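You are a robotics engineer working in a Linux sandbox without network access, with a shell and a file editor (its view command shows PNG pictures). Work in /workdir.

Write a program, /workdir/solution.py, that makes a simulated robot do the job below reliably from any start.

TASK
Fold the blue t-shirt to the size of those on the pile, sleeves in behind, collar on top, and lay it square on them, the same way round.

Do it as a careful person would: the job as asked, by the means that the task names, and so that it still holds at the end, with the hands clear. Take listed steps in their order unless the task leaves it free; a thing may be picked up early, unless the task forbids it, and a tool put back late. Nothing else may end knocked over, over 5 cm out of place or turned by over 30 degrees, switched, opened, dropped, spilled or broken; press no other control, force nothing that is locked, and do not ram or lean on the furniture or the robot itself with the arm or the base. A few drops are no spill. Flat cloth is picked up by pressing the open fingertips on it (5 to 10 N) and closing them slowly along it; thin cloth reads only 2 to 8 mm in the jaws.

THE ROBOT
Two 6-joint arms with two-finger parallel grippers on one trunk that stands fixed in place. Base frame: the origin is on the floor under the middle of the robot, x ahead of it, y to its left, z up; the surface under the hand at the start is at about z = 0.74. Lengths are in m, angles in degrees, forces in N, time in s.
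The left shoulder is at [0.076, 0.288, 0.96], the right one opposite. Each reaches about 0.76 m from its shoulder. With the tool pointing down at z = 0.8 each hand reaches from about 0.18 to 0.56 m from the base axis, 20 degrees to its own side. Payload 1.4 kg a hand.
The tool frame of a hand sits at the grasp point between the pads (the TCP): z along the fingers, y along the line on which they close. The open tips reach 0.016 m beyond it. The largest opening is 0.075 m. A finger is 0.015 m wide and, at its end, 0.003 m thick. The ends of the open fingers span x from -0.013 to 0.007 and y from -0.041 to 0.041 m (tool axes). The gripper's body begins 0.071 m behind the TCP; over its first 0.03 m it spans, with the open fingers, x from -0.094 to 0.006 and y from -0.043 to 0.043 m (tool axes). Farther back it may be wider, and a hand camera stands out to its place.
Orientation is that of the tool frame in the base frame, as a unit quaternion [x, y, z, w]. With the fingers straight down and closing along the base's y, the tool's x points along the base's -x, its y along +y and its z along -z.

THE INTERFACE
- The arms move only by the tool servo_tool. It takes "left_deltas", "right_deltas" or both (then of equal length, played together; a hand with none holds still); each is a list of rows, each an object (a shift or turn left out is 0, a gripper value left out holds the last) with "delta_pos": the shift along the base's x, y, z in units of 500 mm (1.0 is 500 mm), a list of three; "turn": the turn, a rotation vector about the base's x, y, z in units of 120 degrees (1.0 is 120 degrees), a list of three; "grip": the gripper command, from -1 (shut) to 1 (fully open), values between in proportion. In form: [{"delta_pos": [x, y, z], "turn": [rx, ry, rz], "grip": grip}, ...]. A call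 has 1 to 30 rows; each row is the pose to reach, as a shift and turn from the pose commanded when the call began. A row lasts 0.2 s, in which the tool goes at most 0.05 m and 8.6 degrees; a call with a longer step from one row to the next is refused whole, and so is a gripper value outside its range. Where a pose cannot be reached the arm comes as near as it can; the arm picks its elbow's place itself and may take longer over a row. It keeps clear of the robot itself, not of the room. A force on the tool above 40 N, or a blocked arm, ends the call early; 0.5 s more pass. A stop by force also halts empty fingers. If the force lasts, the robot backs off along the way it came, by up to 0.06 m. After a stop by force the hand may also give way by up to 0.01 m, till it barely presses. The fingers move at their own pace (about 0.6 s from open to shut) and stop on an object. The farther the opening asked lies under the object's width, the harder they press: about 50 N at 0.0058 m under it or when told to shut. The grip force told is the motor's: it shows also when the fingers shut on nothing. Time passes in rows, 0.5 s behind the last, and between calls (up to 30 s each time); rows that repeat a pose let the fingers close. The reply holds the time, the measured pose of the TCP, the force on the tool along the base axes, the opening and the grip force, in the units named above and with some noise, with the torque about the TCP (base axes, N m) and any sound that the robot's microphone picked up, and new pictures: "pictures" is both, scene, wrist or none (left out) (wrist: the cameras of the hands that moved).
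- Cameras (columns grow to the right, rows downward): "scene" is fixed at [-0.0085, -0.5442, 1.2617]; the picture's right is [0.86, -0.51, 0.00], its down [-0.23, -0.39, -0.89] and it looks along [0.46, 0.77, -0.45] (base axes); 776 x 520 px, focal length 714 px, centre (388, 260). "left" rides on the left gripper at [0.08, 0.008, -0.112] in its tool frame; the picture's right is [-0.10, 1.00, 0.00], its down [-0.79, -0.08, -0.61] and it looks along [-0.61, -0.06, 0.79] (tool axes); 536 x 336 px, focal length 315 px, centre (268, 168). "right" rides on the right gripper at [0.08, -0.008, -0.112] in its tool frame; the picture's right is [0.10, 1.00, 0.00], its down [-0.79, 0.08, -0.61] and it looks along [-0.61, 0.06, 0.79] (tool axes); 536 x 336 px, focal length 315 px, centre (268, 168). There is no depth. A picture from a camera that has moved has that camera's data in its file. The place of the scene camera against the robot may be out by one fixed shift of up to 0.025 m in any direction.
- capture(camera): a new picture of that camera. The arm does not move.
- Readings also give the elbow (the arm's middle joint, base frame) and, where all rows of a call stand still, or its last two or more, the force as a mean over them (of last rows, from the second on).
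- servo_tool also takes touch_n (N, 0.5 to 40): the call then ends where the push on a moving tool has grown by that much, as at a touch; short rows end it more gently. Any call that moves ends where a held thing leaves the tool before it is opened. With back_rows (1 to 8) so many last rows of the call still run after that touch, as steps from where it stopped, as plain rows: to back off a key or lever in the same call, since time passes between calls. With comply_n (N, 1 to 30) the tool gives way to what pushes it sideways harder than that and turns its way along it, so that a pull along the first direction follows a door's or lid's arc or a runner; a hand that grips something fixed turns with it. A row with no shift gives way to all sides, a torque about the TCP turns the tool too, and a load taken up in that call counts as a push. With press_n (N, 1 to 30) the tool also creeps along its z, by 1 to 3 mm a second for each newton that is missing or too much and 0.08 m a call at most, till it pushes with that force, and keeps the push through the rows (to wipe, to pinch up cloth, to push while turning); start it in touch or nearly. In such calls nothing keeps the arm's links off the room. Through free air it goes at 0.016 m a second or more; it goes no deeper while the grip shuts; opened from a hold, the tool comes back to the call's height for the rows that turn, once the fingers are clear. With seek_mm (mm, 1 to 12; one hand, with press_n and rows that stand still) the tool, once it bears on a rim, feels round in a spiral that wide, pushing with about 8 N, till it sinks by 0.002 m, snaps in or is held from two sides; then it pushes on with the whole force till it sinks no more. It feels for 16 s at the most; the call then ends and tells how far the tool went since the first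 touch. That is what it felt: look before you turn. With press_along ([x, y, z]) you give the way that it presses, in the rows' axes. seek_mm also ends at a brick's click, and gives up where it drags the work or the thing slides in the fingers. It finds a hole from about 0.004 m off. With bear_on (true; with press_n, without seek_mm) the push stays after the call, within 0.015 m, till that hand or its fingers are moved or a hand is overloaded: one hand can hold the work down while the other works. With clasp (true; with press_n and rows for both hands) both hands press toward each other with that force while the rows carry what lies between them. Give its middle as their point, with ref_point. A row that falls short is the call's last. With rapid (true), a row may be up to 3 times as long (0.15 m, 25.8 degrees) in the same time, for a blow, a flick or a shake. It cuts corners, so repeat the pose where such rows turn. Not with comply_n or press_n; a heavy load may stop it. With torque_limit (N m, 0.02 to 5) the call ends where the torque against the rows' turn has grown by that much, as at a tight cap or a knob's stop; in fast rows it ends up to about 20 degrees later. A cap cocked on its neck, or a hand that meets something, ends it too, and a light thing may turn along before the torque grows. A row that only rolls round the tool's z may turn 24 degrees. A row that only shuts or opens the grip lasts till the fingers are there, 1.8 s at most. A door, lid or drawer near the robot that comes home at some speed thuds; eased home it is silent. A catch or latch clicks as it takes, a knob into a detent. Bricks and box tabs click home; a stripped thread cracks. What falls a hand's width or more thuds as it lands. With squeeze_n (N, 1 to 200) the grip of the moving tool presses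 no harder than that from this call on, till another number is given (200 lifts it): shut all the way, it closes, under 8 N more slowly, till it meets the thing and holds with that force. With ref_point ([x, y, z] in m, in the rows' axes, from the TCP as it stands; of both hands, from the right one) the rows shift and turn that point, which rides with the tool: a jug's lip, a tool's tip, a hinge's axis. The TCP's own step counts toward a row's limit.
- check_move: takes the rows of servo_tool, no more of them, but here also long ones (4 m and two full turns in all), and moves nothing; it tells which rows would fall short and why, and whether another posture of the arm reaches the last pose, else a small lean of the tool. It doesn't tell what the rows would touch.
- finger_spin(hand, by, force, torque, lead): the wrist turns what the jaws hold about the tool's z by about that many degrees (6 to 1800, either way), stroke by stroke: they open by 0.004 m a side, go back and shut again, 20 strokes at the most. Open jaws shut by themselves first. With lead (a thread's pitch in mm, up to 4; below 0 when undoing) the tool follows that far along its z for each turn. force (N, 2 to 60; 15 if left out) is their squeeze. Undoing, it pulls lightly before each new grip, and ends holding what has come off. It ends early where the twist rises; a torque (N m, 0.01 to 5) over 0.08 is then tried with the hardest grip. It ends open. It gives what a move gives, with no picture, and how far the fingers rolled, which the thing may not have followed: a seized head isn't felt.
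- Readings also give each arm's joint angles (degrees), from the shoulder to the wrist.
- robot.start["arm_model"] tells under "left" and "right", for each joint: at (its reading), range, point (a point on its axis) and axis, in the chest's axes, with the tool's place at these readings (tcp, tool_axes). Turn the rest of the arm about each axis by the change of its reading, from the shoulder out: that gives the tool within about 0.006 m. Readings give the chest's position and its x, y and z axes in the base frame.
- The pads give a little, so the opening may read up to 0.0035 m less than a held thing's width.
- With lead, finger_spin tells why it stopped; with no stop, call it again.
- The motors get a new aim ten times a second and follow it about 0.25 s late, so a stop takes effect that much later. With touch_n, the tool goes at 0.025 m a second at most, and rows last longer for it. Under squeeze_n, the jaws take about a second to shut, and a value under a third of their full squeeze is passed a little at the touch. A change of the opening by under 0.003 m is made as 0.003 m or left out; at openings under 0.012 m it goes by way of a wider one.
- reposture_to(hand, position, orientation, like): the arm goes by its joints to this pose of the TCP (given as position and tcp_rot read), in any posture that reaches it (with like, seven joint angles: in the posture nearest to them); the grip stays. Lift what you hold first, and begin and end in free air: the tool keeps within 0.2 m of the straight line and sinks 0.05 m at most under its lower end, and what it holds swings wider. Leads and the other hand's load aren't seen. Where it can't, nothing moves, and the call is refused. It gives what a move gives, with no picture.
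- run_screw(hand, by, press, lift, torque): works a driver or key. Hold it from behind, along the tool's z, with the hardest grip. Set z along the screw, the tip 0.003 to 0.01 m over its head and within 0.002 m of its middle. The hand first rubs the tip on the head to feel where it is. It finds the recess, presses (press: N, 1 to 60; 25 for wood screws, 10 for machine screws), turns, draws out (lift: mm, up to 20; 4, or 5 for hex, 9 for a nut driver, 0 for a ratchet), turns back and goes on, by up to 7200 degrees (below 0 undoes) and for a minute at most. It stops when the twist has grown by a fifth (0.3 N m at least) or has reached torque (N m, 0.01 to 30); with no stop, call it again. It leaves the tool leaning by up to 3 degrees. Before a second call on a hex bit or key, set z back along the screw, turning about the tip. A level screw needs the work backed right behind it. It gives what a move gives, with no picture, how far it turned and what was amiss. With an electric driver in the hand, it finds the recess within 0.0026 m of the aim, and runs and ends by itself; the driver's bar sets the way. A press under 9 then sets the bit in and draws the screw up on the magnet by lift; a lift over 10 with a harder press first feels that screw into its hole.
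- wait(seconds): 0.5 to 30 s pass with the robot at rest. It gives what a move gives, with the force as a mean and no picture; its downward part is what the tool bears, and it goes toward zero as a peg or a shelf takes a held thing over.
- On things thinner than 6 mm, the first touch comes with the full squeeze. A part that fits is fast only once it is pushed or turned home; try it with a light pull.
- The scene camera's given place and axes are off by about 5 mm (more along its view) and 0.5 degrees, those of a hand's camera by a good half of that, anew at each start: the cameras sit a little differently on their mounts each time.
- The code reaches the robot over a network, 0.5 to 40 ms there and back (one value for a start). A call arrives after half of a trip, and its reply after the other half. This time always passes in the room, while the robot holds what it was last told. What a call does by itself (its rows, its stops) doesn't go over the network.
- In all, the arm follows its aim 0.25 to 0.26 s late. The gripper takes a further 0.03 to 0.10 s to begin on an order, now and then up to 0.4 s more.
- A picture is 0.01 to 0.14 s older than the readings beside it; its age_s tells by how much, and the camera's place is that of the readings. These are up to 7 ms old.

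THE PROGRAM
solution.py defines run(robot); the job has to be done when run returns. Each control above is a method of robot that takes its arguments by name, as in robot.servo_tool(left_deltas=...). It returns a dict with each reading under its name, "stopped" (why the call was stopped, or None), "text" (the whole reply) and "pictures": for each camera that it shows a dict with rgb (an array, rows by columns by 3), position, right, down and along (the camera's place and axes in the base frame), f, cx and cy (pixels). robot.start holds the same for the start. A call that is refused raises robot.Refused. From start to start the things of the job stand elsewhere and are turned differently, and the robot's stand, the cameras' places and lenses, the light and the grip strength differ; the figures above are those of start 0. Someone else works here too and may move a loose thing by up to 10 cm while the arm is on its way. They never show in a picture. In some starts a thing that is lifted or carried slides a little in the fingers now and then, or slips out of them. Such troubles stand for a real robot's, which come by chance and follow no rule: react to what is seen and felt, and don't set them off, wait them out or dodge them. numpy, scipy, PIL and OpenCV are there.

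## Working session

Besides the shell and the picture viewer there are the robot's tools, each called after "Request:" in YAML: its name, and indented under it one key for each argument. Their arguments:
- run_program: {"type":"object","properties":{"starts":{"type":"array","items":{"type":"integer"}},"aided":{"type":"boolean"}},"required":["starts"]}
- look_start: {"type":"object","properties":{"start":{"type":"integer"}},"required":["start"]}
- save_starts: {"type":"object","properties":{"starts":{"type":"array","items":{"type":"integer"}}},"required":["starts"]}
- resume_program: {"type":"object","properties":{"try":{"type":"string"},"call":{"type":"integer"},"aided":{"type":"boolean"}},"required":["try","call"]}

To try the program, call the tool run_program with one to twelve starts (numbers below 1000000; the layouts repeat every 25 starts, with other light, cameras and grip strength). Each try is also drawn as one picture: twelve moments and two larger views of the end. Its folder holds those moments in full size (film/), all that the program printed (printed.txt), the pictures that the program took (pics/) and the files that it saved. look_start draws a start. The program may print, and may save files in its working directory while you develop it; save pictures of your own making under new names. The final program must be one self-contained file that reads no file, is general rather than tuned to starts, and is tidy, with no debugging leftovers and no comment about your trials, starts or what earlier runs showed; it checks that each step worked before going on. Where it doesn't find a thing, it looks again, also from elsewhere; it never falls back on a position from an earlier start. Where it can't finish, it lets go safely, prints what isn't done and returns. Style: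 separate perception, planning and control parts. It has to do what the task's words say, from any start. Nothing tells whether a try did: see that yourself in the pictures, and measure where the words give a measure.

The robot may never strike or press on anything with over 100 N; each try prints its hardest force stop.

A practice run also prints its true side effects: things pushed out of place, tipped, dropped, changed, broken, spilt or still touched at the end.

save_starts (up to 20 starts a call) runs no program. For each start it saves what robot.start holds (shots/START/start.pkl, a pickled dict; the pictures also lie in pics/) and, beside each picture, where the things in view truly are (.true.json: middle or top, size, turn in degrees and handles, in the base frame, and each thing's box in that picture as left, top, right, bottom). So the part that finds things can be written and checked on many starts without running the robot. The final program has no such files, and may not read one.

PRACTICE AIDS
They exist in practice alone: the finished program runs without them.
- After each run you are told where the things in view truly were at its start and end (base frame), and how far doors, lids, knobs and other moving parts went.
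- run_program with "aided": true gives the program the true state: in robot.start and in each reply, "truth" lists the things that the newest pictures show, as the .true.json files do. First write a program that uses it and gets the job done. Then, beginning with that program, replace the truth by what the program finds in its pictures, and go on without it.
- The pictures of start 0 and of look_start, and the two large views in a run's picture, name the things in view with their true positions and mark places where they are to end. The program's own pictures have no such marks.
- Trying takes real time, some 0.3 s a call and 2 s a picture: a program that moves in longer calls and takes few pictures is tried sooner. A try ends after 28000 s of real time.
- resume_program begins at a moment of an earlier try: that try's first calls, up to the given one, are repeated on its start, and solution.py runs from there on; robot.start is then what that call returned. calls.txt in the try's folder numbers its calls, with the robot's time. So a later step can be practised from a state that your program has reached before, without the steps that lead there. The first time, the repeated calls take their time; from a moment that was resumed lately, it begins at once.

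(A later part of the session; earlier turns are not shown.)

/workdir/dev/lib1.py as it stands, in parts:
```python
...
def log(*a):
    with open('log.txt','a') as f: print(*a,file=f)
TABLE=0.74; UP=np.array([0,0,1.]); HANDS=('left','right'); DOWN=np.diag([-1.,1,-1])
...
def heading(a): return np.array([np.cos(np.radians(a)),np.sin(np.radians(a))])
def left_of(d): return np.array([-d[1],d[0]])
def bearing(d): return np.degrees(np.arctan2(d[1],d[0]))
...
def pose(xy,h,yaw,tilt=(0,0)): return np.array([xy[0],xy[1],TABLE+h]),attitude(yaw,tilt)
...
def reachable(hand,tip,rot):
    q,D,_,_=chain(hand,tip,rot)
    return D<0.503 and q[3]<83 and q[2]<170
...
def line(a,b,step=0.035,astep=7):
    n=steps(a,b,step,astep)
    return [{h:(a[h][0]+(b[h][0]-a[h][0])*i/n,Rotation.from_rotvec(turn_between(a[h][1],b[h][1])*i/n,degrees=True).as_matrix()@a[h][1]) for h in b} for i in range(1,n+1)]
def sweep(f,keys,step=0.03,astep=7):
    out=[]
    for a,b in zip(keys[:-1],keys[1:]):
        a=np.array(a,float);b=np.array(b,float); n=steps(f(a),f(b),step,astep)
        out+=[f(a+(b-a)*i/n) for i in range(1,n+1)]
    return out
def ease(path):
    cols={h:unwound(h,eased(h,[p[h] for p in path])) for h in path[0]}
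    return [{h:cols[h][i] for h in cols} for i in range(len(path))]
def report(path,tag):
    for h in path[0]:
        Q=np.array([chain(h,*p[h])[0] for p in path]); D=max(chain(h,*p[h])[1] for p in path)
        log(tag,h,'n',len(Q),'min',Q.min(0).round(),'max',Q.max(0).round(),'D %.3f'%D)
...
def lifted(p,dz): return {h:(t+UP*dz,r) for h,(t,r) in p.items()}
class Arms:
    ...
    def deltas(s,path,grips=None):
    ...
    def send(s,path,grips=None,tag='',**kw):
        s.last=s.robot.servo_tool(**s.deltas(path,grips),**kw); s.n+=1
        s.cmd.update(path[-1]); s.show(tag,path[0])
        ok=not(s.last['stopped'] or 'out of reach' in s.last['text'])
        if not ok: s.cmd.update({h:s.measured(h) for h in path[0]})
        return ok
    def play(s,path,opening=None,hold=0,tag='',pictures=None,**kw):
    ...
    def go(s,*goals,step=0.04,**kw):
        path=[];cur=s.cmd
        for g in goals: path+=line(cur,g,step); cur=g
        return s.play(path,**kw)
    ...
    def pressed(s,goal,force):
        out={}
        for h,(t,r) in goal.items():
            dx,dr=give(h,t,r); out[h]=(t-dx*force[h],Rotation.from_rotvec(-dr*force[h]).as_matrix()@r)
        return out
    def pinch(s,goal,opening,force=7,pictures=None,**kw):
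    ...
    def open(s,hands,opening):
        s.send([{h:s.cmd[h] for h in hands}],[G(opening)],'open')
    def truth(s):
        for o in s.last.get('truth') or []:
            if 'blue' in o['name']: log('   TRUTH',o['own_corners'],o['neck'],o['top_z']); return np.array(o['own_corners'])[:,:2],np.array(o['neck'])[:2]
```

View /workdir/v/a.png

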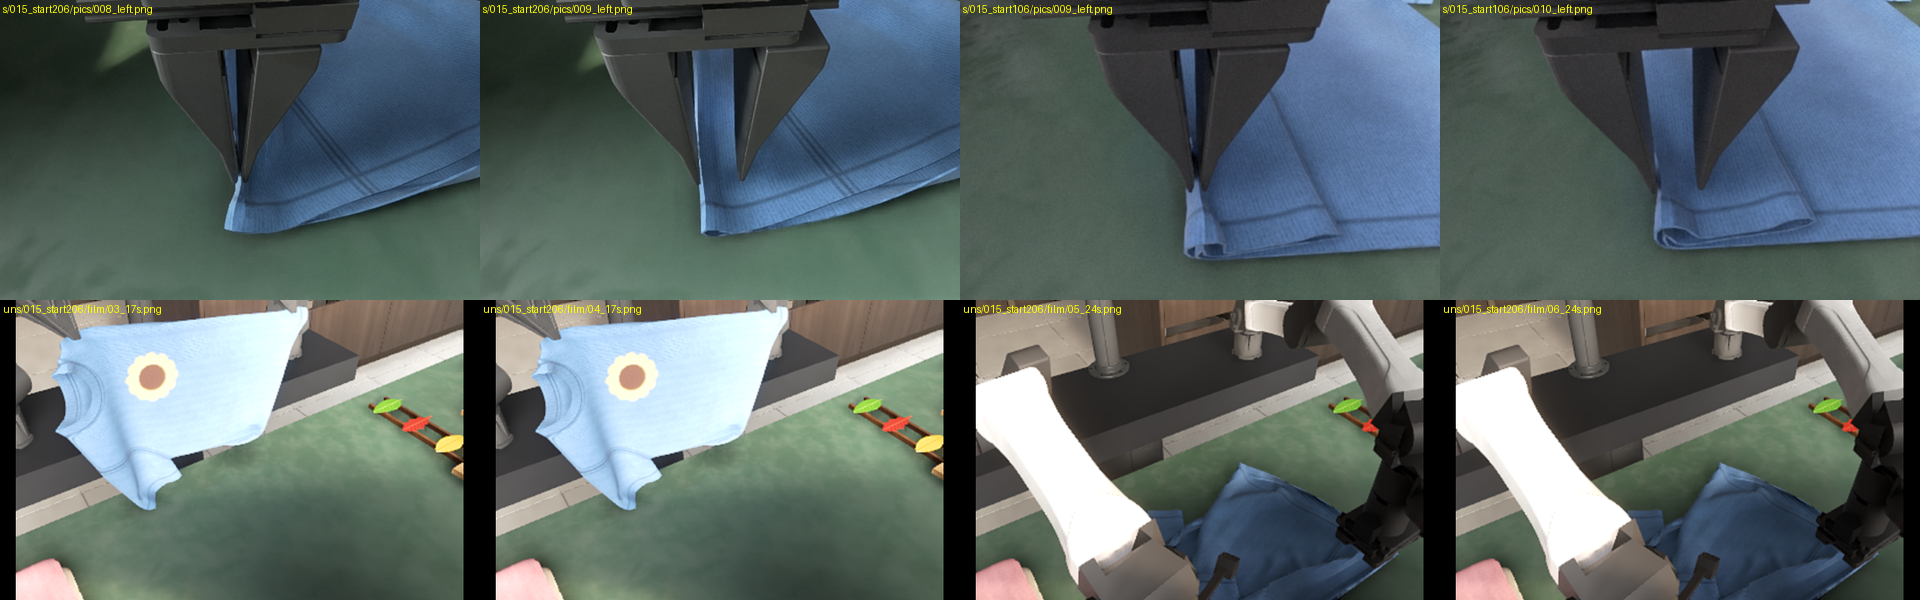

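```bash
cd /workdir; for d in runs/01[345]_*; do echo -n "$d $(grep VAR $d/log.txt | cut -c5-50 | tr -d '\n') :: "; grep -A2 "^\[close\]" $d/log.txt | head -3 | grep -o "F \[.*" | tr '\n' ' '; echo -n " | "; grep -A2 "^\[hang\]" $d/log.txt | head -3| grep -o "gap.*" | tr '\n' ' '; echo; done | cut -c6-
```

```text
013_start106 {'A': -90, 'C': (0.46, 0.0), 'fold': 0.09, 'sl :: F [-0.7 -0.1  8. ] gap 0.003 52.6 F [6.8 3.7 8.3] gap 0.0027 51.7  | gap 0.003 52.5 gap 0.0027 52.1 
013_start131 {'A': -90, 'C': (0.46, 0.0), 'fold': 0.09, 'sl :: F [ 0.7 -1.2  8. ] gap 0.0035 33.7 F [-3.4 -1.9  9.7] gap 0.0026 52.0  | gap 0.0035 33.3 gap 0.0024 51.9 
013_start156 {'A': -90, 'C': (0.46, 0.0), 'fold': 0.09, 'sl :: F [ 1.9 -1.7  8.3] gap 0.0031 51.7 F [-0.2  0.5 10. ] gap 0.0027 52.0  | gap 0.0031 51.6 gap 0.0023 52.2 
013_start31 {'A': -90, 'C': (0.46, 0.0), 'fold': 0.09, 'sl :: F [-1.8  2.1  8.3] gap 0.003 52.2 F [-5.6 -2.3  9.9] gap 0.0024 51.9  | gap 0.003 51.7 gap 0.0024 52.3 
013_start56 {'A': -90, 'C': (0.46, 0.0), 'fold': 0.09, 'sl :: F [0.6 0.3 7.7] gap 0.0047 6.1 F [-4.1 -1.6  9. ] gap 0.0027 52.0  | gap 0.0043 6.0 gap 0.0023 51.7 
013_start81 {'A': -90, 'C': (0.46, 0.0), 'fold': 0.09, 'sl :: F [ 1.1 -0.9  8.5] gap 0.002 52.2 F [ 0.5  0.6 10. ] gap 0.0025 52.1  | gap 0.002 52.0 gap 0.0023 52.3 
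014_start106 {'off': 10} :: F [-0.1 -0.4  8.2] gap 0.003 52.6 F [-4.4 -0.9  7.7] gap 0.003 51.7  | gap 0.003 52.5 gap 0.003 52.1 
014_start131 {'op1': 0.03} :: F [ 1.3 -2.3  8.1] gap 0.0 40.1 F [-3.8 -1.7  8.8] gap 0.0021 51.8  | gap 0.0 40.0 gap 0.0019 52.3 
014_start156 {'hend': 0.008, 'rel': (0.03, 0.03, 0.015)} :: F [ 1.6 -1.3  8.1] gap 0.0031 51.7 F [-1.6 -0.1  9.6] gap 0.0027 52.0  | gap 0.0031 51.6 gap 0.0023 52.2 
014_start181 {'dh': 0, 'h0': 0.28, 'drop': 0.06} :: F [-1.1  1.1  8. ] gap 0.0027 52.0 F [4.5 2.3 9.2] gap 0.0027 52.2  | gap 0.0027 52.5 gap 0.0024 51.8 
014_start206 {'x0': 0.23} :: F [ 0.3 -0.8  7.5] gap 0.0027 33.4 F [-4.2 -0.2  8.6] gap 0.0027 32.6  | gap 0.0026 32.5 gap 0.0027 32.0 
014_start231 {'dh': 0.11} :: F [ 0.1 -0.6  8.5] gap 0.003 51.8 F [1.5 0.8 8.6] gap 0.0026 52.4  | gap 0.003 51.8 gap 0.0024 51.9 
014_start256 {'hend': 0.03, 'rel': (0.03, 0.0, 0.03)} :: F [ 1.2 -1.3  8.2] gap 0.0032 51.8 F [-4.3 -1.   8.8] gap 0.0025 51.8  | gap 0.0032 51.6 gap 0.0023 52.5 
014_start281 {'h0': 0.245, 'drop': 0.03} :: F [ 1.7 -1.6  8.3] gap 0.003 52.0 F [0.6 1.  9.3] gap 0.0027 51.6  | gap 0.0031 52.3 gap 0.0025 52.6 
014_start306 {'X': 0.54} :: F [-0.7 -0.4  8.3] gap 0.003 52.0 F [-5.2 -2.2  8.8] gap 0.0027 52.0  | gap 0.003 52.4 gap 0.0025 52.0 
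014_start31 {} :: F [-1.1  1.1  8.3] gap 0.0046 6.7 F [-4.1 -1.8 10.1] gap 0.0027 51.9  | gap 0.0043 5.6 gap 0.0024 52.3 
014_start56 {'dh': 0.04, 'h0': 0.27, 'drop': 0.055} :: F [0.6 0.  7.9] gap 0.0047 6.8 F [-4.6 -1.7  8.9] gap 0.0027 52.0  | gap 0.0043 6.6 gap 0.0023 51.7 
014_start81 {'X': 0.6} :: F [-0.9  1.7  8. ] gap 0.0031 52.2 F [ 1.7  1.  10.1] gap 0.0025 52.1  | gap 0.0031 52.0 gap 0.0023 52.3 
015_start106 {'hend': 0.022, 'after': [(0.02, 0.018), (0.03 :: F [-0.3 -0.5  7.5] gap 0.003 52.6 F [2.  2.1 8.5] gap 0.0027 51.7  | gap 0.003 51.4 gap 0.0027 52.0 
015_start131 {'hend': 0.07, 'X': 0.56, 'ropen': 0.06, 'afte :: F [-0.4  0.7  7.7] gap 0.0032 52.0 F [-3.5  0.   9.2] gap 0.0027 51.9  | gap 0.003 51.9 gap 0.0026 51.9 
015_start156 {'op1': 0.037} :: F [ 0.8 -1.   8.1] gap 0.0043 14.5 F [-5.  -1.5  9.9] gap 0.0023 52.0  | gap 0.0043 14.1 gap 0.0023 51.9 
015_start181 {'iron': 0.0} :: F [-0.9  0.7  8. ] gap 0.003 52.0 F [-6.4 -2.4  9.1] gap 0.0027 52.2  | gap 0.003 52.2 gap 0.0024 52.1 
015_start206 {'iron': -0.01} :: F [ 1.3 -0.5  8.3] gap 0.0019 51.7 F [2.5 2.1 9.9] gap 0.0029 33.0  | gap 0.0019 51.8 gap 0.0027 31.7 
015_start231 {'hf': 0.188} :: F [ 1.  -1.9  8.4] gap 0.0031 51.8 F [-0.2  0.3  8.7] gap 0.0026 52.4  | gap 0.0031 52.3 gap 0.0025 52.2 
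015_start256 {'sq': 8, 'hend': 0.012, 'after': [(0.055, 0.0 :: F [ 0.4 -0.1  0.4] gap 0.0067 1.3 F [-11.2  -2.8   3.3] gap 0.0063 0.1  | gap 0.0038 10.5 gap 0.0032 10.5 
015_start281 {'hend': 0.04, 'ropen': 0.012, 'after': [(0.03 :: F [ 1.7 -1.5  8.3] gap 0.003 52.0 F [-4.3 -1.   9. ] gap 0.0026 51.6  | gap 0.0031 51.8 gap 0.0025 51.8 
015_start306 {'op1': 0.06, 'hend': 0.012, 'after': [(0.065, :: F [ 1.3 -1.   8. ] gap 0.0075 6.3 F [-3.2 -1.4  8.8] gap 0.0035 52.0  | gap 0.003 43.9 gap 0.0035 51.5 
015_start31 {'sq': 8} :: F [ 0.1 -0.2  1.1] gap 0.0051 3.0 F [-0.4 -0.5  0.5] gap 0.0043 7.0  | gap 0.0043 10.8 gap 0.0032 9.9 
015_start56 {'hend': 0.012, 'after': [(0.055, 0.012)]} :: F [0.6 0.4 7.6] gap 0.0047 6.0 F [-0.8 -0.8 10.1] gap 0.0027 51.6  | gap 0.0043 5.8 gap 0.0023 52.1 
015_start81 {'hend': 0.008, 'after': [(0.055, 0.007)]} :: F [-0.9  1.8  8. ] gap 0.0031 52.2 F [-1.4 -0.2  9.6] gap 0.0025 52.1  | gap 0.0031 52.1 gap 0.0025 51.6 
```

```bash
cd /workdir; cat > dev/e10.py <<'E'
def run(robot):
    r=Arms(robot)
    def ok(p):
        q=ease([p])[0]
        path=line(r.cmd,lifted(q,0.12),0.15,25)+[q]
        t=robot.check_move(**r.deltas(path))['text']
        return t.replace('\n',' ')[:230]
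    import io
    for tag,y in(('start',-0.2),('mid',-0.02),('end',0.16)):
        h=0.15 if tag=='mid' else 0.02
        for yl,tl,yr,tr in [(0,(20,-25),0,(0,0)),(0,(35,-20),0,(0,0)),(0,(35,0),0,(-10,0)),(0,(45,0),0,(0,0)),(-20,35*heading(-20),20,(0,0)),(-30,35*heading(-30),30,(0,0)),(-20,35*heading(-20),-20,(0,0)),(0,(30,0),180,(0,0)),(0,(20,0),180,(0,0)),(-30,35*heading(-30),0,(0,0))]:
            if tag=='end':
                yl=-yl; tl=(tl[0],0); yr=-yr if yr!=180 else 180
            p={'left':pose((0.345,y),h,yl,tl),'right':pose((0.485,y),h,yr,tr)}
            log(tag,yl,np.round(tl),yr,np.round(tr),'::',ok(p))
E
cat dev/lib1.py dev/e10.py > solution.py
```

```text
(no output)
```

Request:
run_program:
  starts: [6]
  aided: true

```text
start 6: the program ran to its end; ended at 0 s after 30 calls; force stops 0; side effects: none; picture: runs/016_start6/film.png
truly, at the start (base frame, m): blue t-shirt middle [0.478, 0.039, 0.742], its own corners (two of the hem, then the upper outer ends) [[0.271, 0.236, 0.742], [0.226, -0.094, 0.742], [0.558, -0.226, 0.743], [0.626, 0.274, 0.743]], the middle of its top edge [0.679, 0.012, 0.742], 100% lying open; red oak leaf middle [0.332, 0.47, 0.753], turned -90.0 degrees; leaf rest middle [0.374, 0.47, 0.746], turned -90.0 degrees; yellow beech leaf middle [0.417, 0.47, 0.753], turned -90.0 degrees; green salal leaf middle [0.247, 0.47, 0.753], turned -90.0 degrees; press lid middle [0.502, 0.47, 0.758], turned -90.0 degrees; folded pink t-shirt middle [0.377, -0.385, 0.771], turned -89.0 degrees; folded cream t-shirt middle [0.387, -0.38, 0.75], turned -91.0 degrees
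truly, at the end (base frame, m): blue t-shirt middle [0.478, 0.039, 0.742], its own corners (two of the hem, then the upper outer ends) [[0.271, 0.236, 0.742], [0.226, -0.094, 0.742], [0.558, -0.226, 0.743], [0.626, 0.274, 0.743]], the middle of its top edge [0.679, 0.012, 0.742], 100% lying open; red oak leaf middle [0.332, 0.47, 0.753], turned -90.0 degrees; leaf rest middle [0.374, 0.47, 0.746], turned -90.0 degrees; yellow beech leaf middle [0.417, 0.47, 0.753], turned -90.0 degrees; green salal leaf middle [0.247, 0.47, 0.753], turned -90.0 degrees; press lid middle [0.502, 0.47, 0.758], turned -90.0 degrees; folded pink t-shirt middle [0.377, -0.385, 0.771], turned -89.0 degrees; folded cream t-shirt middle [0.387, -0.38, 0.75], turned -91.0 degrees
```

```bash
cd /workdir; cat runs/016_start6/log.txt | cut -c1-260
```

```text
start 0 [ 20 -25] 0 [0 0] :: every row is in reach
start 0 [ 35 -20] 0 [0 0] :: every row is in reach
   ease left [2]
   ease right [2]
start 0 [35  0] 0 [-10   0] :: left hand would fall short: row 3 (row 3: the arm would meet the other arm; short by 0.065 m and 6.0 degrees; no clear posture reaches the last pose from here; it does with the tool turned by [0.0, -30.0, 1.0] degrees about the b
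start 0 [45  0] 0 [0 0] :: left hand would fall short: row 3 (row 3: the arm would meet the other arm; short by 0.037 m and 4.0 degrees; no clear posture reaches the last pose from here; it does with the tool turned by [-15.0, -21.0, -15.0] degrees about th
start -20 [ 33. -12.] 20 [0 0] :: left hand would fall short: row 3, 4 (row 3: the arm would meet the other arm; short by 0.036 m and 4.0 degrees; no clear posture reaches the last pose from here; it does with the tool turned by [-10.0, -28.0, 0.0] degrees abo
start -30 [ 30. -17.] 30 [0 0] :: left hand would fall short: row 3, 4 (row 3: the arm would meet the other arm; short by 0.022 m and 3.0 degrees; no clear posture reaches the last pose from here; it does with the tool turned by [4.0, -27.0, 12.0] degrees abou
start -20 [ 33. -12.] -20 [0 0] :: left hand would fall short: row 3, 4 (row 3: the arm would meet the other arm; short by 0.031 m and 3.0 degrees; no clear posture reaches the last pose from here; it does with the tool turned by [-10.0, -28.0, 0.0] degrees ab
   ease left [4]
   unwind right [57]
start 0 [30  0] 180 [0 0] :: left hand would fall short: row 3, 4, 5 (row 3: the arm would meet the other arm; short by 0.023 m and 2.0 degrees; no clear posture reaches the last pose from here; it does with the tool turned by [0.0, -30.0, 2.0] degrees about 
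   ease left [8]
   unwind right [57]
start 0 [20  0] 180 [0 0] :: left hand would fall short: row 3, 4, 5 (row 3: the arm would meet the other arm; short by 0.025 m and 2.0 degrees; no clear posture reaches the last pose from here)
start -30 [ 30. -17.] 0 [0 0] :: left hand would fall short: row 3, 4 (row 3: the arm would meet the other arm; short by 0.018 m and 2.0 degrees; no clear posture reaches the last pose from here; it does with the tool turned by [4.0, -27.0, 12.0] degrees about
   ease right [14]
mid 0 [ 20 -25] 0 [0 0] :: right hand would fall short: row 2, 3 (row 2: joint 4 at its end (1 is at the shoulder); short by 0.1 m and 6.0 degrees; another posture of the arm reaches the last pose)
   ease right [14]
mid 0 [ 35 -20] 0 [0 0] :: right hand would fall short: row 2, 3 (row 2: joint 4 at its end (1 is at the shoulder); short by 0.1 m and 6.0 degrees; another posture of the arm reaches the last pose)
   ease right [22]
mid 0 [35  0] 0 [-10   0] :: right hand would fall short: row 2, 3 (row 2: joint 4 at its end (1 is at the shoulder); short by 0.103 m and 6.0 degrees; another posture of the arm reaches the last pose)
   ease right [14]
mid 0 [45  0] 0 [0 0] :: right hand would fall short: row 2, 3 (row 2: joint 4 at its end (1 is at the shoulder); short by 0.1 m and 6.0 degrees; another posture of the arm reaches the last pose)
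   ease right [16]
mid -20 [ 33. -12.] 20 [0 0] :: right hand would fall short: row 2, 3 (row 2: joint 4 at its end (1 is at the shoulder); short by 0.091 m and 9.0 degrees; another posture of the arm reaches the last pose)
   ease right [16]
mid -30 [ 30. -17.] 30 [0 0] :: right hand would fall short: row 2, 3 (row 2: joint 4 at its end (1 is at the shoulder); short by 0.092 m and 12.0 degrees; another posture of the arm reaches the last pose)
   ease right [12]
mid -20 [ 33. -12.] -20 [0 0] :: right hand would fall short: row 2, 3 (row 2: joint 4 at its end (1 is at the shoulder); short by 0.103 m and 10.0 degrees; another posture of the arm reaches the last pose)
   unwind right [35]
mid 0 [30  0] 180 [0 0] :: left hand would fall short: row 3, 4 (row 3: the arm would meet the other arm; short by 0.013 m and 2.0 degrees; no clear posture reaches the last pose from here; it does with the tool turned by [-26.0, 0.0, -15.0] degrees about t
   unwind right [35]
mid 0 [20  0] 180 [0 0] :: left hand would fall short: row 3, 4 (row 3: the arm would meet the other arm; short by 0.01 m and 1.0 degrees; no clear posture reaches the last pose from here; it does with the tool turned by [-14.0, 0.0, -5.0] degrees about the
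   ease right [14]
mid -30 [ 30. -17.] 0 [0 0] :: right hand would fall short: row 2, 3 (row 2: joint 4 at its end (1 is at the shoulder); short by 0.1 m and 6.0 degrees; another posture of the arm reaches the last pose)
   ease right [32]
end 0 [20  0] 0 [0 0] :: right hand would fall short: row 3 (row 3: the arm can't take that pose from this posture; short by 0.007 m and 1.0 degrees; another posture of the arm reaches the last pose)
   ease right [32]
end 0 [35  0] 0 [0 0] :: right hand would fall short: row 3 (row 3: the arm can't take that pose from this posture; short by 0.007 m and 1.0 degrees; another posture of the arm reaches the last pose)
   ease right [40]
end 0 [35  0] 0 [-10   0] :: every row is in reach
   ease right [32]
end 0 [45  0] 0 [0 0] :: right hand would fall short: row 3 (row 3: the arm can't take that pose from this posture; short by 0.007 m and 1.0 degrees; another posture of the arm reaches the last pose)
   ease right [28]
end 20 [33.  0.] -20 [0 0] :: right hand would fall short: row 3 (row 3: the arm can't take that pose from this posture; short by 0.019 m and 2.0 degrees; another posture of the arm reaches the last pose)
   ease right [28]
end 30 [30.  0.] -30 [0 0] :: right hand would fall short: row 3 (row 3: the arm can't take that pose from this posture; short by 0.004 m and 0.0 degrees; another posture of the arm reaches the last pose)
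   ease right [34]
end 20 [33.  0.] 20 [0 0] :: right hand would fall short: row 3 (row 3: the arm is stretched; short by 0.006 m and 1.0 degrees; another posture of the arm reaches the last pose)
   ease right [18]
   unwind right [21]
end 0 [30  0] 180 [0 0] :: left hand would fall short: row 4 (row 4: the arm would meet the other arm; short by 0.01 m and 4.0 degrees; another posture of the arm reaches the last pose) right hand would fall short: row 4, 6, 7, 8 (row 4: the arm would meet 
   ease right [18]
   unwind right [21]
end 0 [20  0] 180 [0 0] :: right hand would fall short: row 6, 7, 8 (row 6: the arm can't take that pose from this posture; short by 0.01 m and 4.0 degrees; no clear posture reaches the last pose from here; it does with the tool turned by [14.0, -6.0, 1.0] 
   ease right [32]
end 30 [30.  0.] 0 [0 0] :: right hand would fall short: row 3 (row 3: the arm can't take that pose from this posture; short by 0.007 m and 1.0 degrees; another posture of the arm reaches the last pose)
```

```bash
cd /workdir; cat > dev/e11.py <<'E'
def ridge(k):
    x,y,A,h,dh,half,yl,lx,ly,yr,rx,ry=k
    c=np.array([x,y]); u=heading(A); w=np.sqrt(half**2-dh**2/4)
    return {'left':pose(c-w*u,h,yl,(lx,ly)),'right':pose(c+w*u,h+dh,yr,(rx,ry))}
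def pair(k):
    return {'left':pose(k[0:2],k[2],k[3],k[4:6]),'right':pose(k[6:8],k[8],k[9],k[10:12])}
def pitch_for(hand,xy,yaw,least=0):
    for t in range(least,56):
        if all(reachable(hand,*pose(xy,h,yaw,t*heading(yaw))) for h in(-0.03,0.04)): break
    return t*heading(yaw)
LOOK={'left':pose((0.42,0.22),0.27,-90,(10,15)),'right':pose((0.42,-0.22),0.27,90,(10,-15))}
def plan1(hem,th,V):
    u=heading(th); v=left_of(u); c=hem+0.21*u-0.092*v
    off=20; yr=th+off; yl=th
    tl=pitch_for('left',c-0.18*u,yl); tr=pitch_for('right',c+0.18*u,yr)
    A=-90; hf=0.182; y=0; X=0.57; dh=0.04; x0=0.2; h0=0.27
    k0=[*c,th,0,0,0.18,yl,*tl,yr,*tr]
    k0b=list(k0); k0b[3]=0.05
    k1=[0.42,-0.05,-50,0.18,0.03,hf,-50,15,0,-50+off,22,-10]
    K=lambda x,h,d,tl,tr:[x,y,A,h,d,hf,A,tl,0,A+off,tr,0]
    top=K(x0,h0+0.02,dh,20,30)
    return [k0,k0b,k1,top],[top,K(x0+0.01,h0,dh,18,28),K(x0+0.12,h0-0.055,dh,12,22),K(x0+0.21,0.16,dh*0.7,5,8),K(X,0.022,0,-10,-10)]
def plough(r,d,track,opening=0.02):
    now={h:r.cmd[h] for h in d}
    r.open(d,opening)
    at=lambda s,z:{h:(np.array([*(t[:2]+s*d[h]),TABLE+z]),R) for h,(t,R) in now.items()}
    outs=[at(*a) for a in track]
    r.go(*outs,step=0.012,tag='plough'); r.go(lifted(outs[-1],0.06),tag='away')
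def plan2(c,neck,V):
    # face-down frame: u toward the collar, n toward the unfolded (near) side
    d=neck-c[0]; A=bearing(d)-np.degrees(np.arctan2(0.1665,0.434)); u=heading(A); n=-left_of(u); o=c[0]-0.1665*n
    log('frame',o,A)
    f0=o+V['fh']*n; f1=o+0.42*u+V['fs']*n; e=(f1-f0)/np.linalg.norm(f1-f0); m=-left_of(e)
    a=c[0]+V['ua']*u-V['ia']*n; b=c[3]-V['ub']*u-V['ib']*n
    ea=V['op2']/2 if V['yl']==-90 else 0.007
    keys=[]; pull=V['pull']
    for ph,hs,pl,tl in[(0,1,0,0),(25,1,0.1,0),(30,1,1,0),(60,0.9,1,0),(90,0.8,1,-5),(120,0.75,1,-10),(150,0.75,1,-15),(180,0,1,-20)]:
        k=[]
        for p,eat,yaw in((a,ea,A+90+V['yl']),(b,V['op2']/2,A+180+V['yr'])):
            D=(p-f0)@m; foot=p-D*m; rad=D-eat
            s=D-(D+rad-0.017)*(1-np.cos(np.radians(ph)))/2
            h=rad*np.sin(np.radians(ph))*hs+0.02*ph/180+(0.005 if 0<ph<180 else 0)
            t=np.array([tl,0.])
            if yaw==A+90: t=np.array([tl+30*max(0,1-ph/90),0.])
            k+=[*(foot+s*m+pl*pull*np.array([-1,0])),h,yaw,*t]
        keys.append(k)
    return keys,-m
def slide(r,path,force,tag='slide'):
    path=ease(path); want={h:force for h in path[0]}
    g=path[0]
    r.go(lifted(g,0.08),opening=0.0,tag='above')
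    down=line(r.cmd,lifted(g,0.02),0.03)+line(lifted(g,0.02),g,0.007)+line(g,r.pressed(g,want),0.007)
    r.send(down+[down[-1]]*2,None,'press')
    rows=[r.pressed(p,want) for p in path]
    out=[];cur=r.cmd
    for p in rows: out+=line(cur,p,0.045,8); cur=p
    for i in range(0,len(out),30): r.send(out[i:i+30]+([out[-1]]*2 if len(out)-i<=28 else []),None,tag)
    up=line(r.cmd,path[-1],0.015)+line(path[-1],lifted(path[-1],0.06),0.03)
    r.send(up,None,'up')
def plan_turn(o,A,V):
    u=heading(A); a,b=V['ta'],V['tb']; mid=o+u*(a+b)/2; half=(b-a)/2
    f=lambda k:{'left':pose(k[:2]-half*heading(k[2]),0.008,k[2]+135,k[3:5]),'right':pose(k[:2]+half*heading(k[2]),0.008,k[2]+180,k[5:7])}
    end=np.array([0.64-(a+b)/2,0.0])
    return [f(np.array([*mid,A,0,0,0,0]))]+sweep(f,[[*mid,A,0,0,0,0],[*end,-180,25,-15,0,0]],0.015,3)
def plan3(o,neck,V):
    u=(neck-o)/np.linalg.norm(neck-o); A=bearing(-u); n=left_of(-u); op=V['op3']
    p=neck-V['in3']*u; up=(p-o)@u; ui=up-op/2; land=V['land']
    ell=(ui-land)/2; w=V['w3']; pull=V['pull3']
    log('plan3',o,A,up,ell)
    keys=[]
    for ph,hs,pl,tl,pt in[(0,1,0,0,30),(20,1,0.1,0,30),(60,1,0.7,5,30),(90,0.92,1,5,30),(120,0.8,1,0,30),(150,0.7,1,-5,30),(180,0,1,-10,30)]:
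        s=up-(up-land)*(1-np.cos(np.radians(ph)))/2+pl*pull
        h=ell*np.sin(np.radians(ph))*hs+V['h3']*ph/180
        c=o+s*u
        keys.append([*(c+w*n),h,A-90,*(-pt*n-tl*u),*(c-w*n),h,A+90,*(pt*n-tl*u)])
    return keys,-u
BASE=dict(fh=0.08,fs=0.098,ua=0.03,ia=0.022,ub=0.022,ib=0.034,op2=0.045,yl=-90,yr=0,pull=0.05,ta=0.06,tb=0.40,ft=4,in3=0.035,op3=0.05,land=0.045,w3=0.072,pull3=0.0,h3=0.028)
VAR={31:{},56:dict(yl=0,ia=0.011,ua=0.035),81:dict(op2=0.055,ia=0.025,ib=0.04,op3=0.06,in3=0.04),106:dict(yl=0,ia=0.011,ua=0.04,op2=0.055,ib=0.04,ft=2.5),131:dict(ia=0.012,op2=0.05,pull3=0.04,yr=-20),156:dict(pull=0.0,ft=6,tb=0.33)}
def run(robot):
    st=int(os.getcwd().split('start')[-1].split('_')[0])
    V={**BASE,**VAR.get(st,{})}; log('VAR',VAR.get(st))
    r=Arms(robot); c,neck=r.truth(); hem=(c[0]+c[1])/2; th=bearing(neck-hem)
    ka,kb=plan1(hem,th,V)
    g=ridge(ka[0])
    r.go({'right':lifted(g,0.15)['right']},opening=0.06,tag='above'); r.go(lifted(g,0.04),opening=0.06,tag='above')
    r.pinch(g,0.06)
    if not r.play(sweep(ridge,ka),hold=1,tag='hang',opening=0): return
    if not r.play(sweep(ridge,kb,0.03),hold=1,tag='lay'): return
    X=np.array([1.,0]); plough(r,{h:X for h in HANDS},[(0.02,0.018),(0.035,0.008),(0.065,0.008)])
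    r.go(LOOK,opening=0.075,hold=1,pictures='both',tag='look1'); c,neck=r.truth()
    k,d=plan2(c,neck,V); g=pair(k[0])
    r.go(lifted(g,0.15),lifted(g,0.04),opening=V['op2'],tag='above'); r.pinch(g,V['op2'])
    if not r.play(sweep(pair,k,0.015),hold=1,tag='fold2',pictures='both',opening=0): return
    plough(r,{h:d for h in HANDS},[(0.02,0.02),(0.035,0.014),(0.06,0.014)])
    r.go(LOOK,opening=0.075,hold=1,pictures='both',tag='look2'); c,neck=r.truth()
    o=(c[0]+c[1])/2; A=bearing(neck-o)
    slide(r,plan_turn(o,A,V),V['ft'])
    r.go(lifted({h:r.cmd[h] for h in HANDS},0.1),LOOK,opening=0.075,hold=1,pictures='both',tag='look3'); c,neck=r.truth()
    k,d=plan3((c[0]+c[1])/2,neck,V); g=pair(k[0])
    r.go(lifted(g,0.15),lifted(g,0.04),opening=V['op3'],tag='above'); r.pinch(lifted(g,0.004),V['op3'])
    if not r.play(sweep(pair,k[:4],0.02),hold=0,tag='fold3',pictures='scene',opening=0): return
    if not r.play(sweep(pair,k[3:],0.02),hold=1,tag='fold3',pictures='both'): return
    plough(r,{h:d for h in HANDS},[(0.02,0.026),(0.04,0.02),(0.075,0.018)])
    r.go(LOOK,opening=0.075,hold=1,pictures='both',tag='look4'); r.truth()
if __name__=='__main__':
    for V in (BASE,{**BASE,**VAR[56]}):
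        k,d=plan2(np.array([[0.35,0.219],[0.512,0.209],[0.434,-0.138],[0.258,-0.122]]),np.array([0.499,-0.212]),V); log(np.array(k)); report(ease(sweep(pair,k,0.015)),'g2')
    report(ease(plan_turn(np.array([0.46,0.215]),-92,BASE)),'turn')
    k,d=plan3(np.array([0.64,0]),np.array([0.21,0]),BASE); log(np.array(k)); report(ease(sweep(pair,k,0.015)),'g3')
E
cat dev/lib1.py dev/e11.py > solution.py; rm -f log.txt; python solution.py; cat log.txt; rm log.txt
```

```text
frame [0.516 0.213] -91.9181795090274
[[  0.371   0.188   0.    -91.918   0.      0.      0.293  -0.101   0.     88.082   0.      0.   ]
 [  0.37    0.188   0.025 -91.918   0.      0.      0.297  -0.102   0.049  88.082   0.      0.   ]
 [  0.327   0.188   0.029 -91.918   0.      0.      0.256  -0.102   0.057  88.082   0.      0.   ]
 [  0.343   0.187   0.043 -91.918   0.      0.      0.292  -0.105   0.087  88.082   0.      0.   ]
 [  0.364   0.185   0.048 -91.918  -5.      0.      0.342  -0.109   0.092  88.082  -5.      0.   ]
 [  0.386   0.183   0.045 -91.918 -10.      0.      0.391  -0.113   0.081  88.082 -10.      0.   ]
 [  0.402   0.182   0.037 -91.918 -15.      0.      0.428  -0.115   0.058  88.082 -15.      0.   ]
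 [  0.408   0.182   0.02  -91.918 -20.      0.      0.441  -0.116   0.02   88.082 -20.      0.   ]]
   ease right [0 0 0 0 0 0 0 0 0 0 0 0 0 0 0 0 0 0 0 0 0 0 0 0 2]
g2 left n 25 min [-30.  24.  75.  32.  -7.  62.] max [-22.  55. 124.  69.   0.  72.] D 0.445
g2 right n 25 min [ 27.  20.  46.  32.   0. -62.] max [ 51.  69. 121.  82.   9. -37.] D 0.496
frame [0.516 0.213] -91.9181795090274
[[  0.36    0.184   0.     -1.918  30.      0.      0.293  -0.101   0.     88.082   0.      0.   ]
 [  0.361   0.183   0.036  -1.918  21.667   0.      0.297  -0.102   0.049  88.082   0.      0.   ]
 [  0.318   0.183   0.042  -1.918  20.      0.      0.256  -0.102   0.057  88.082   0.      0.   ]
 [  0.341   0.181   0.064  -1.918  10.      0.      0.292  -0.105   0.087  88.082   0.      0.   ]
 [  0.372   0.179   0.069  -1.918  -5.      0.      0.342  -0.109   0.092  88.082  -5.      0.   ]
 [  0.402   0.177   0.062  -1.918 -10.      0.      0.391  -0.113   0.081  88.082 -10.      0.   ]
 [  0.425   0.175   0.047  -1.918 -15.      0.      0.428  -0.115   0.058  88.082 -15.      0.   ]
 [  0.433   0.174   0.02   -1.918 -20.      0.      0.441  -0.116   0.02   88.082 -20.      0.   ]]
   ease left [0 0 0 0 0 0 0 0 0 0 0 0 0 0 0 0 0 0 0 0 0 0 0 0 2]
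   ease right [0 0 0 0 0 0 0 0 0 0 0 0 0 0 0 0 0 0 0 0 0 0 0 0 2]
g2 left n 25 min [-27.  10.  50.  -6.  -5. -23.] max [-15.  69. 141.  80.  11. -12.] D 0.491
g2 right n 25 min [ 27.  20.  46.  32.   0. -62.] max [ 51.  69. 121.  82.   9. -37.] D 0.496
turn left n 32 min [-31.  51.  44.  33.  -3. -58.] max [-15.  71.  82.  48.   0.  14.] D 0.499
turn right n 32 min [ 22.  33.  92.  32.   0. -66.] max [ 53.  46. 115.  43.   0.  53.] D 0.401
plan3 [0.64 0.  ] -0.0 0.395 0.1625
[[  0.245   0.072   0.    -90.      0.    -30.      0.245  -0.072   0.     90.      0.     30.   ]
 [  0.256   0.072   0.059 -90.      0.    -30.      0.256  -0.072   0.059  90.      0.     30.   ]
 [  0.333   0.072   0.15  -90.      5.    -30.      0.333  -0.072   0.15   90.      5.     30.   ]
 [  0.42    0.072   0.164 -90.      5.    -30.      0.42   -0.072   0.164  90.      5.     30.   ]
 [  0.508   0.072   0.131 -90.      0.    -30.      0.508  -0.072   0.131  90.      0.     30.   ]
 [  0.572   0.072   0.08  -90.     -5.    -30.      0.572  -0.072   0.08   90.     -5.     30.   ]
 [  0.595   0.072   0.028 -90.    -10.    -30.      0.595  -0.072   0.028  90.    -10.     30.   ]]
   ease left [ 0  0  0  0  0  0  0  0  0  0  0  0  0  0  0  0  0  0  0  0  0  0  0  0  0  0  0  2  4  7 10 12 14 16 18]
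   ease right [ 0  0  0  0  0  0  0  0  0  0  0  0  0  0  0  0  0  0  0  0  0  0  0  0  0  0  0  2  4  7 10 12 14 16 18]
g3 left n 35 min [-43.   5.  43.  -2. -32.  43.] max [-17.  69. 145.  67. -21.  73.] D 0.500
g3 right n 35 min [ 17.   5.  43.  -2.  21. -73.] max [ 43.  69. 145.  67.  32. -43.] D 0.500
```

Request:
run_program:
  starts: [31,56,81,106,131,156]
  aided: true

```text
start 31: the program ran to its end; ended at 116 s after 33 calls; force stops 0; side effects: none; picture: runs/017_start31/film.png
truly, at the start (base frame, m): blue t-shirt middle [0.478, 0.039, 0.742], its own corners (two of the hem, then the upper outer ends) [[0.271, 0.236, 0.742], [0.226, -0.094, 0.742], [0.557, -0.226, 0.743], [0.626, 0.274, 0.743]], the middle of its top edge [0.679, 0.012, 0.742], 100% lying open; red oak leaf middle [0.332, 0.47, 0.753], turned -90.0 degrees; leaf rest middle [0.375, 0.47, 0.746], turned -90.0 degrees; yellow beech leaf middle [0.417, 0.47, 0.753], turned -90.0 degrees; folded pink t-shirt middle [0.377, -0.385, 0.771], turned -89.0 degrees; green salal leaf middle [0.247, 0.47, 0.753], turned -90.0 degrees; folded cream t-shirt middle [0.387, -0.381, 0.75], turned -91.0 degrees; press lid middle [0.502, 0.47, 0.758], turned -90.0 degrees
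truly, at the end (base frame, m): blue t-shirt middle [0.593, 0.003, 0.756], its own corners (two of the hem, then the upper outer ends) [[0.643, 0.055, 0.756], [0.676, 0.019, 0.755], [0.611, 0.068, 0.762], [0.653, 0.004, 0.748]], the middle of its top edge [0.613, 0.008, 0.779], 21% lying open; folded pink t-shirt middle [0.377, -0.385, 0.771], turned -89.0 degrees; folded cream t-shirt middle [0.387, -0.381, 0.75], turned -91.0 degrees; red oak leaf middle [0.332, 0.47, 0.753], turned -90.0 degrees; leaf rest middle [0.375, 0.47, 0.746], turned -90.0 degrees; green salal leaf middle [0.247, 0.47, 0.753], turned -90.0 degrees

start 56: the program ran to its end; ended at 114 s after 35 calls; force stops 0; side effects: none; picture: runs/017_start56/film.png
truly, at the start (base frame, m): blue t-shirt middle [0.478, 0.039, 0.742], its own corners (two of the hem, then the upper outer ends) [[0.271, 0.236, 0.742], [0.226, -0.094, 0.742], [0.557, -0.226, 0.743], [0.626, 0.274, 0.743]], the middle of its top edge [0.679, 0.012, 0.742], 100% lying open; folded pink t-shirt middle [0.377, -0.385, 0.771], turned -89.0 degrees; folded cream t-shirt middle [0.387, -0.381, 0.75], turned -91.0 degrees; red oak leaf middle [0.332, 0.47, 0.753], turned -90.0 degrees; yellow beech leaf middle [0.417, 0.47, 0.753], turned -90.0 degrees; leaf rest middle [0.375, 0.47, 0.746], turned -90.0 degrees; green salal leaf middle [0.247, 0.47, 0.753], turned -90.0 degrees; press lid middle [0.502, 0.47, 0.758], turned -90.0 degrees
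truly, at the end (base frame, m): blue t-shirt middle [0.54, -0.014, 0.757], its own corners (two of the hem, then the upper outer ends) [[0.629, 0.04, 0.771], [0.66, 0.016, 0.757], [0.512, -0.026, 0.782], [0.584, 0.042, 0.77]], the middle of its top edge [0.571, -0.077, 0.758], 23% lying open; folded pink t-shirt middle [0.377, -0.385, 0.771], turned -89.0 degrees; folded cream t-shirt middle [0.387, -0.381, 0.75], turned -91.0 degrees; red oak leaf middle [0.332, 0.47, 0.753], turned -90.0 degrees; leaf rest middle [0.375, 0.47, 0.746], turned -90.0 degrees; green salal leaf middle [0.247, 0.47, 0.753], turned -90.0 degrees

start 81: the program ran to its end; ended at 112 s after 33 calls; force stops 0; side effects: none; picture: runs/017_start81/film.png
truly, at the start (base frame, m): blue t-shirt middle [0.478, 0.039, 0.742], its own corners (two of the hem, then the upper outer ends) [[0.271, 0.236, 0.742], [0.226, -0.094, 0.742], [0.557, -0.226, 0.743], [0.626, 0.274, 0.743]], the middle of its top edge [0.679, 0.012, 0.742], 100% lying open; red oak leaf middle [0.332, 0.47, 0.753], turned -90.0 degrees; yellow beech leaf middle [0.417, 0.47, 0.753], turned -90.0 degrees; leaf rest middle [0.375, 0.47, 0.746], turned -90.0 degrees; green salal leaf middle [0.247, 0.47, 0.753], turned -90.0 degrees; press lid middle [0.502, 0.47, 0.758], turned -90.0 degrees; folded pink t-shirt middle [0.377, -0.385, 0.771], turned -89.0 degrees; folded cream t-shirt middle [0.387, -0.381, 0.75], turned -91.0 degrees
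truly, at the end (base frame, m): blue t-shirt middle [0.564, 0.01, 0.757], its own corners (two of the hem, then the upper outer ends) [[0.619, 0.025, 0.747], [0.64, 0.011, 0.757], [0.588, 0.066, 0.758], [0.63, 0.039, 0.753]], the middle of its top edge [0.602, -0.007, 0.782], 21% lying open; folded pink t-shirt middle [0.377, -0.385, 0.771], turned -89.0 degrees; folded cream t-shirt middle [0.387, -0.381, 0.75], turned -91.0 degrees; yellow beech leaf middle [0.417, 0.47, 0.753], turned -90.0 degrees; press lid middle [0.502, 0.47, 0.758], turned -90.0 degrees; red oak leaf middle [0.332, 0.47, 0.753], turned -90.0 degrees; leaf rest middle [0.375, 0.47, 0.746], turned -90.0 degrees; green salal leaf middle [0.247, 0.47, 0.753], turned -90.0 degrees

start 106: the program ran to its end; ended at 108 s after 32 calls; force stops 0; side effects: none; picture: runs/017_start106/film.png
truly, at the start (base frame, m): blue t-shirt middle [0.478, 0.039, 0.742], its own corners (two of the hem, then the upper outer ends) [[0.271, 0.236, 0.742], [0.226, -0.094, 0.742], [0.557, -0.226, 0.743], [0.626, 0.274, 0.743]], the middle of its top edge [0.679, 0.012, 0.742], 100% lying open; folded pink t-shirt middle [0.377, -0.385, 0.771], turned -89.0 degrees; folded cream t-shirt middle [0.387, -0.381, 0.75], turned -91.0 degrees; red oak leaf middle [0.332, 0.47, 0.753], turned -90.0 degrees; leaf rest middle [0.375, 0.47, 0.746], turned -90.0 degrees; yellow beech leaf middle [0.417, 0.47, 0.753], turned -90.0 degrees; press lid middle [0.502, 0.47, 0.758], turned -90.0 degrees
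truly, at the end (base frame, m): blue t-shirt middle [0.525, -0.021, 0.756], its own corners (two of the hem, then the upper outer ends) [[0.63, 0.009, 0.757], [0.644, 0.047, 0.75], [0.519, -0.049, 0.786], [0.417, -0.066, 0.741]], the middle of its top edge [0.578, -0.085, 0.749], 30% lying open; folded pink t-shirt middle [0.377, -0.385, 0.771], turned -89.0 degrees; folded cream t-shirt middle [0.387, -0.381, 0.75], turned -91.0 degrees

start 131: the program ran to its end; ended at 120 s after 33 calls; force stops 0; side effects: none; picture: runs/017_start131/film.png
truly, at the start (base frame, m): blue t-shirt middle [0.478, 0.039, 0.742], its own corners (two of the hem, then the upper outer ends) [[0.271, 0.236, 0.742], [0.226, -0.094, 0.742], [0.558, -0.226, 0.743], [0.626, 0.274, 0.743]], the middle of its top edge [0.679, 0.012, 0.742], 100% lying open; folded pink t-shirt middle [0.377, -0.385, 0.771], turned -89.0 degrees; folded cream t-shirt middle [0.387, -0.38, 0.75], turned -91.0 degrees; red oak leaf middle [0.332, 0.47, 0.753], turned -90.0 degrees; leaf rest middle [0.374, 0.47, 0.746], turned -90.0 degrees; yellow beech leaf middle [0.417, 0.47, 0.753], turned -90.0 degrees
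truly, at the end (base frame, m): blue t-shirt middle [0.526, 0.011, 0.756], its own corners (two of the hem, then the upper outer ends) [[0.617, 0.016, 0.758], [0.636, 0.025, 0.752], [0.55, 0.058, 0.756], [0.56, -0.004, 0.747]], the middle of its top edge [0.552, -0.016, 0.782], 24% lying open; folded pink t-shirt middle [0.377, -0.385, 0.771], turned -89.0 degrees; folded cream t-shirt middle [0.387, -0.38, 0.75], turned -91.0 degrees

start 156: the program ran to its end; ended at 116 s after 35 calls; force stops 0; side effects: none; picture: runs/017_start156/film.png
truly, at the start (base frame, m): blue t-shirt middle [0.478, 0.039, 0.742], its own corners (two of the hem, then the upper outer ends) [[0.271, 0.236, 0.742], [0.226, -0.094, 0.742], [0.557, -0.226, 0.743], [0.626, 0.274, 0.743]], the middle of its top edge [0.679, 0.012, 0.742], 100% lying open; folded pink t-shirt middle [0.377, -0.385, 0.771], turned -89.0 degrees; folded cream t-shirt middle [0.387, -0.381, 0.75], turned -91.0 degrees; red oak leaf middle [0.332, 0.47, 0.753], turned -90.0 degrees; green salal leaf middle [0.247, 0.47, 0.753], turned -90.0 degrees; leaf rest middle [0.375, 0.47, 0.746], turned -90.0 degrees; yellow beech leaf middle [0.417, 0.47, 0.753], turned -90.0 degrees; press lid middle [0.502, 0.47, 0.758], turned -90.0 degrees
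truly, at the end (base frame, m): blue t-shirt middle [0.551, 0.003, 0.755], its own corners (two of the hem, then the upper outer ends) [[0.631, 0.007, 0.759], [0.653, 0.0, 0.758], [0.57, 0.069, 0.769], [0.557, 0.002, 0.75]], the middle of its top edge [0.645, 0.0, 0.769], 23% lying open; folded pink t-shirt middle [0.377, -0.385, 0.771], turned -89.0 degrees; folded cream t-shirt middle [0.387, -0.381, 0.75], turned -91.0 degrees; red oak leaf middle [0.332, 0.47, 0.753], turned -90.0 degrees; leaf rest middle [0.375, 0.47, 0.746], turned -90.0 degrees; green salal leaf middle [0.247, 0.47, 0.753], turned -90.0 degrees
```

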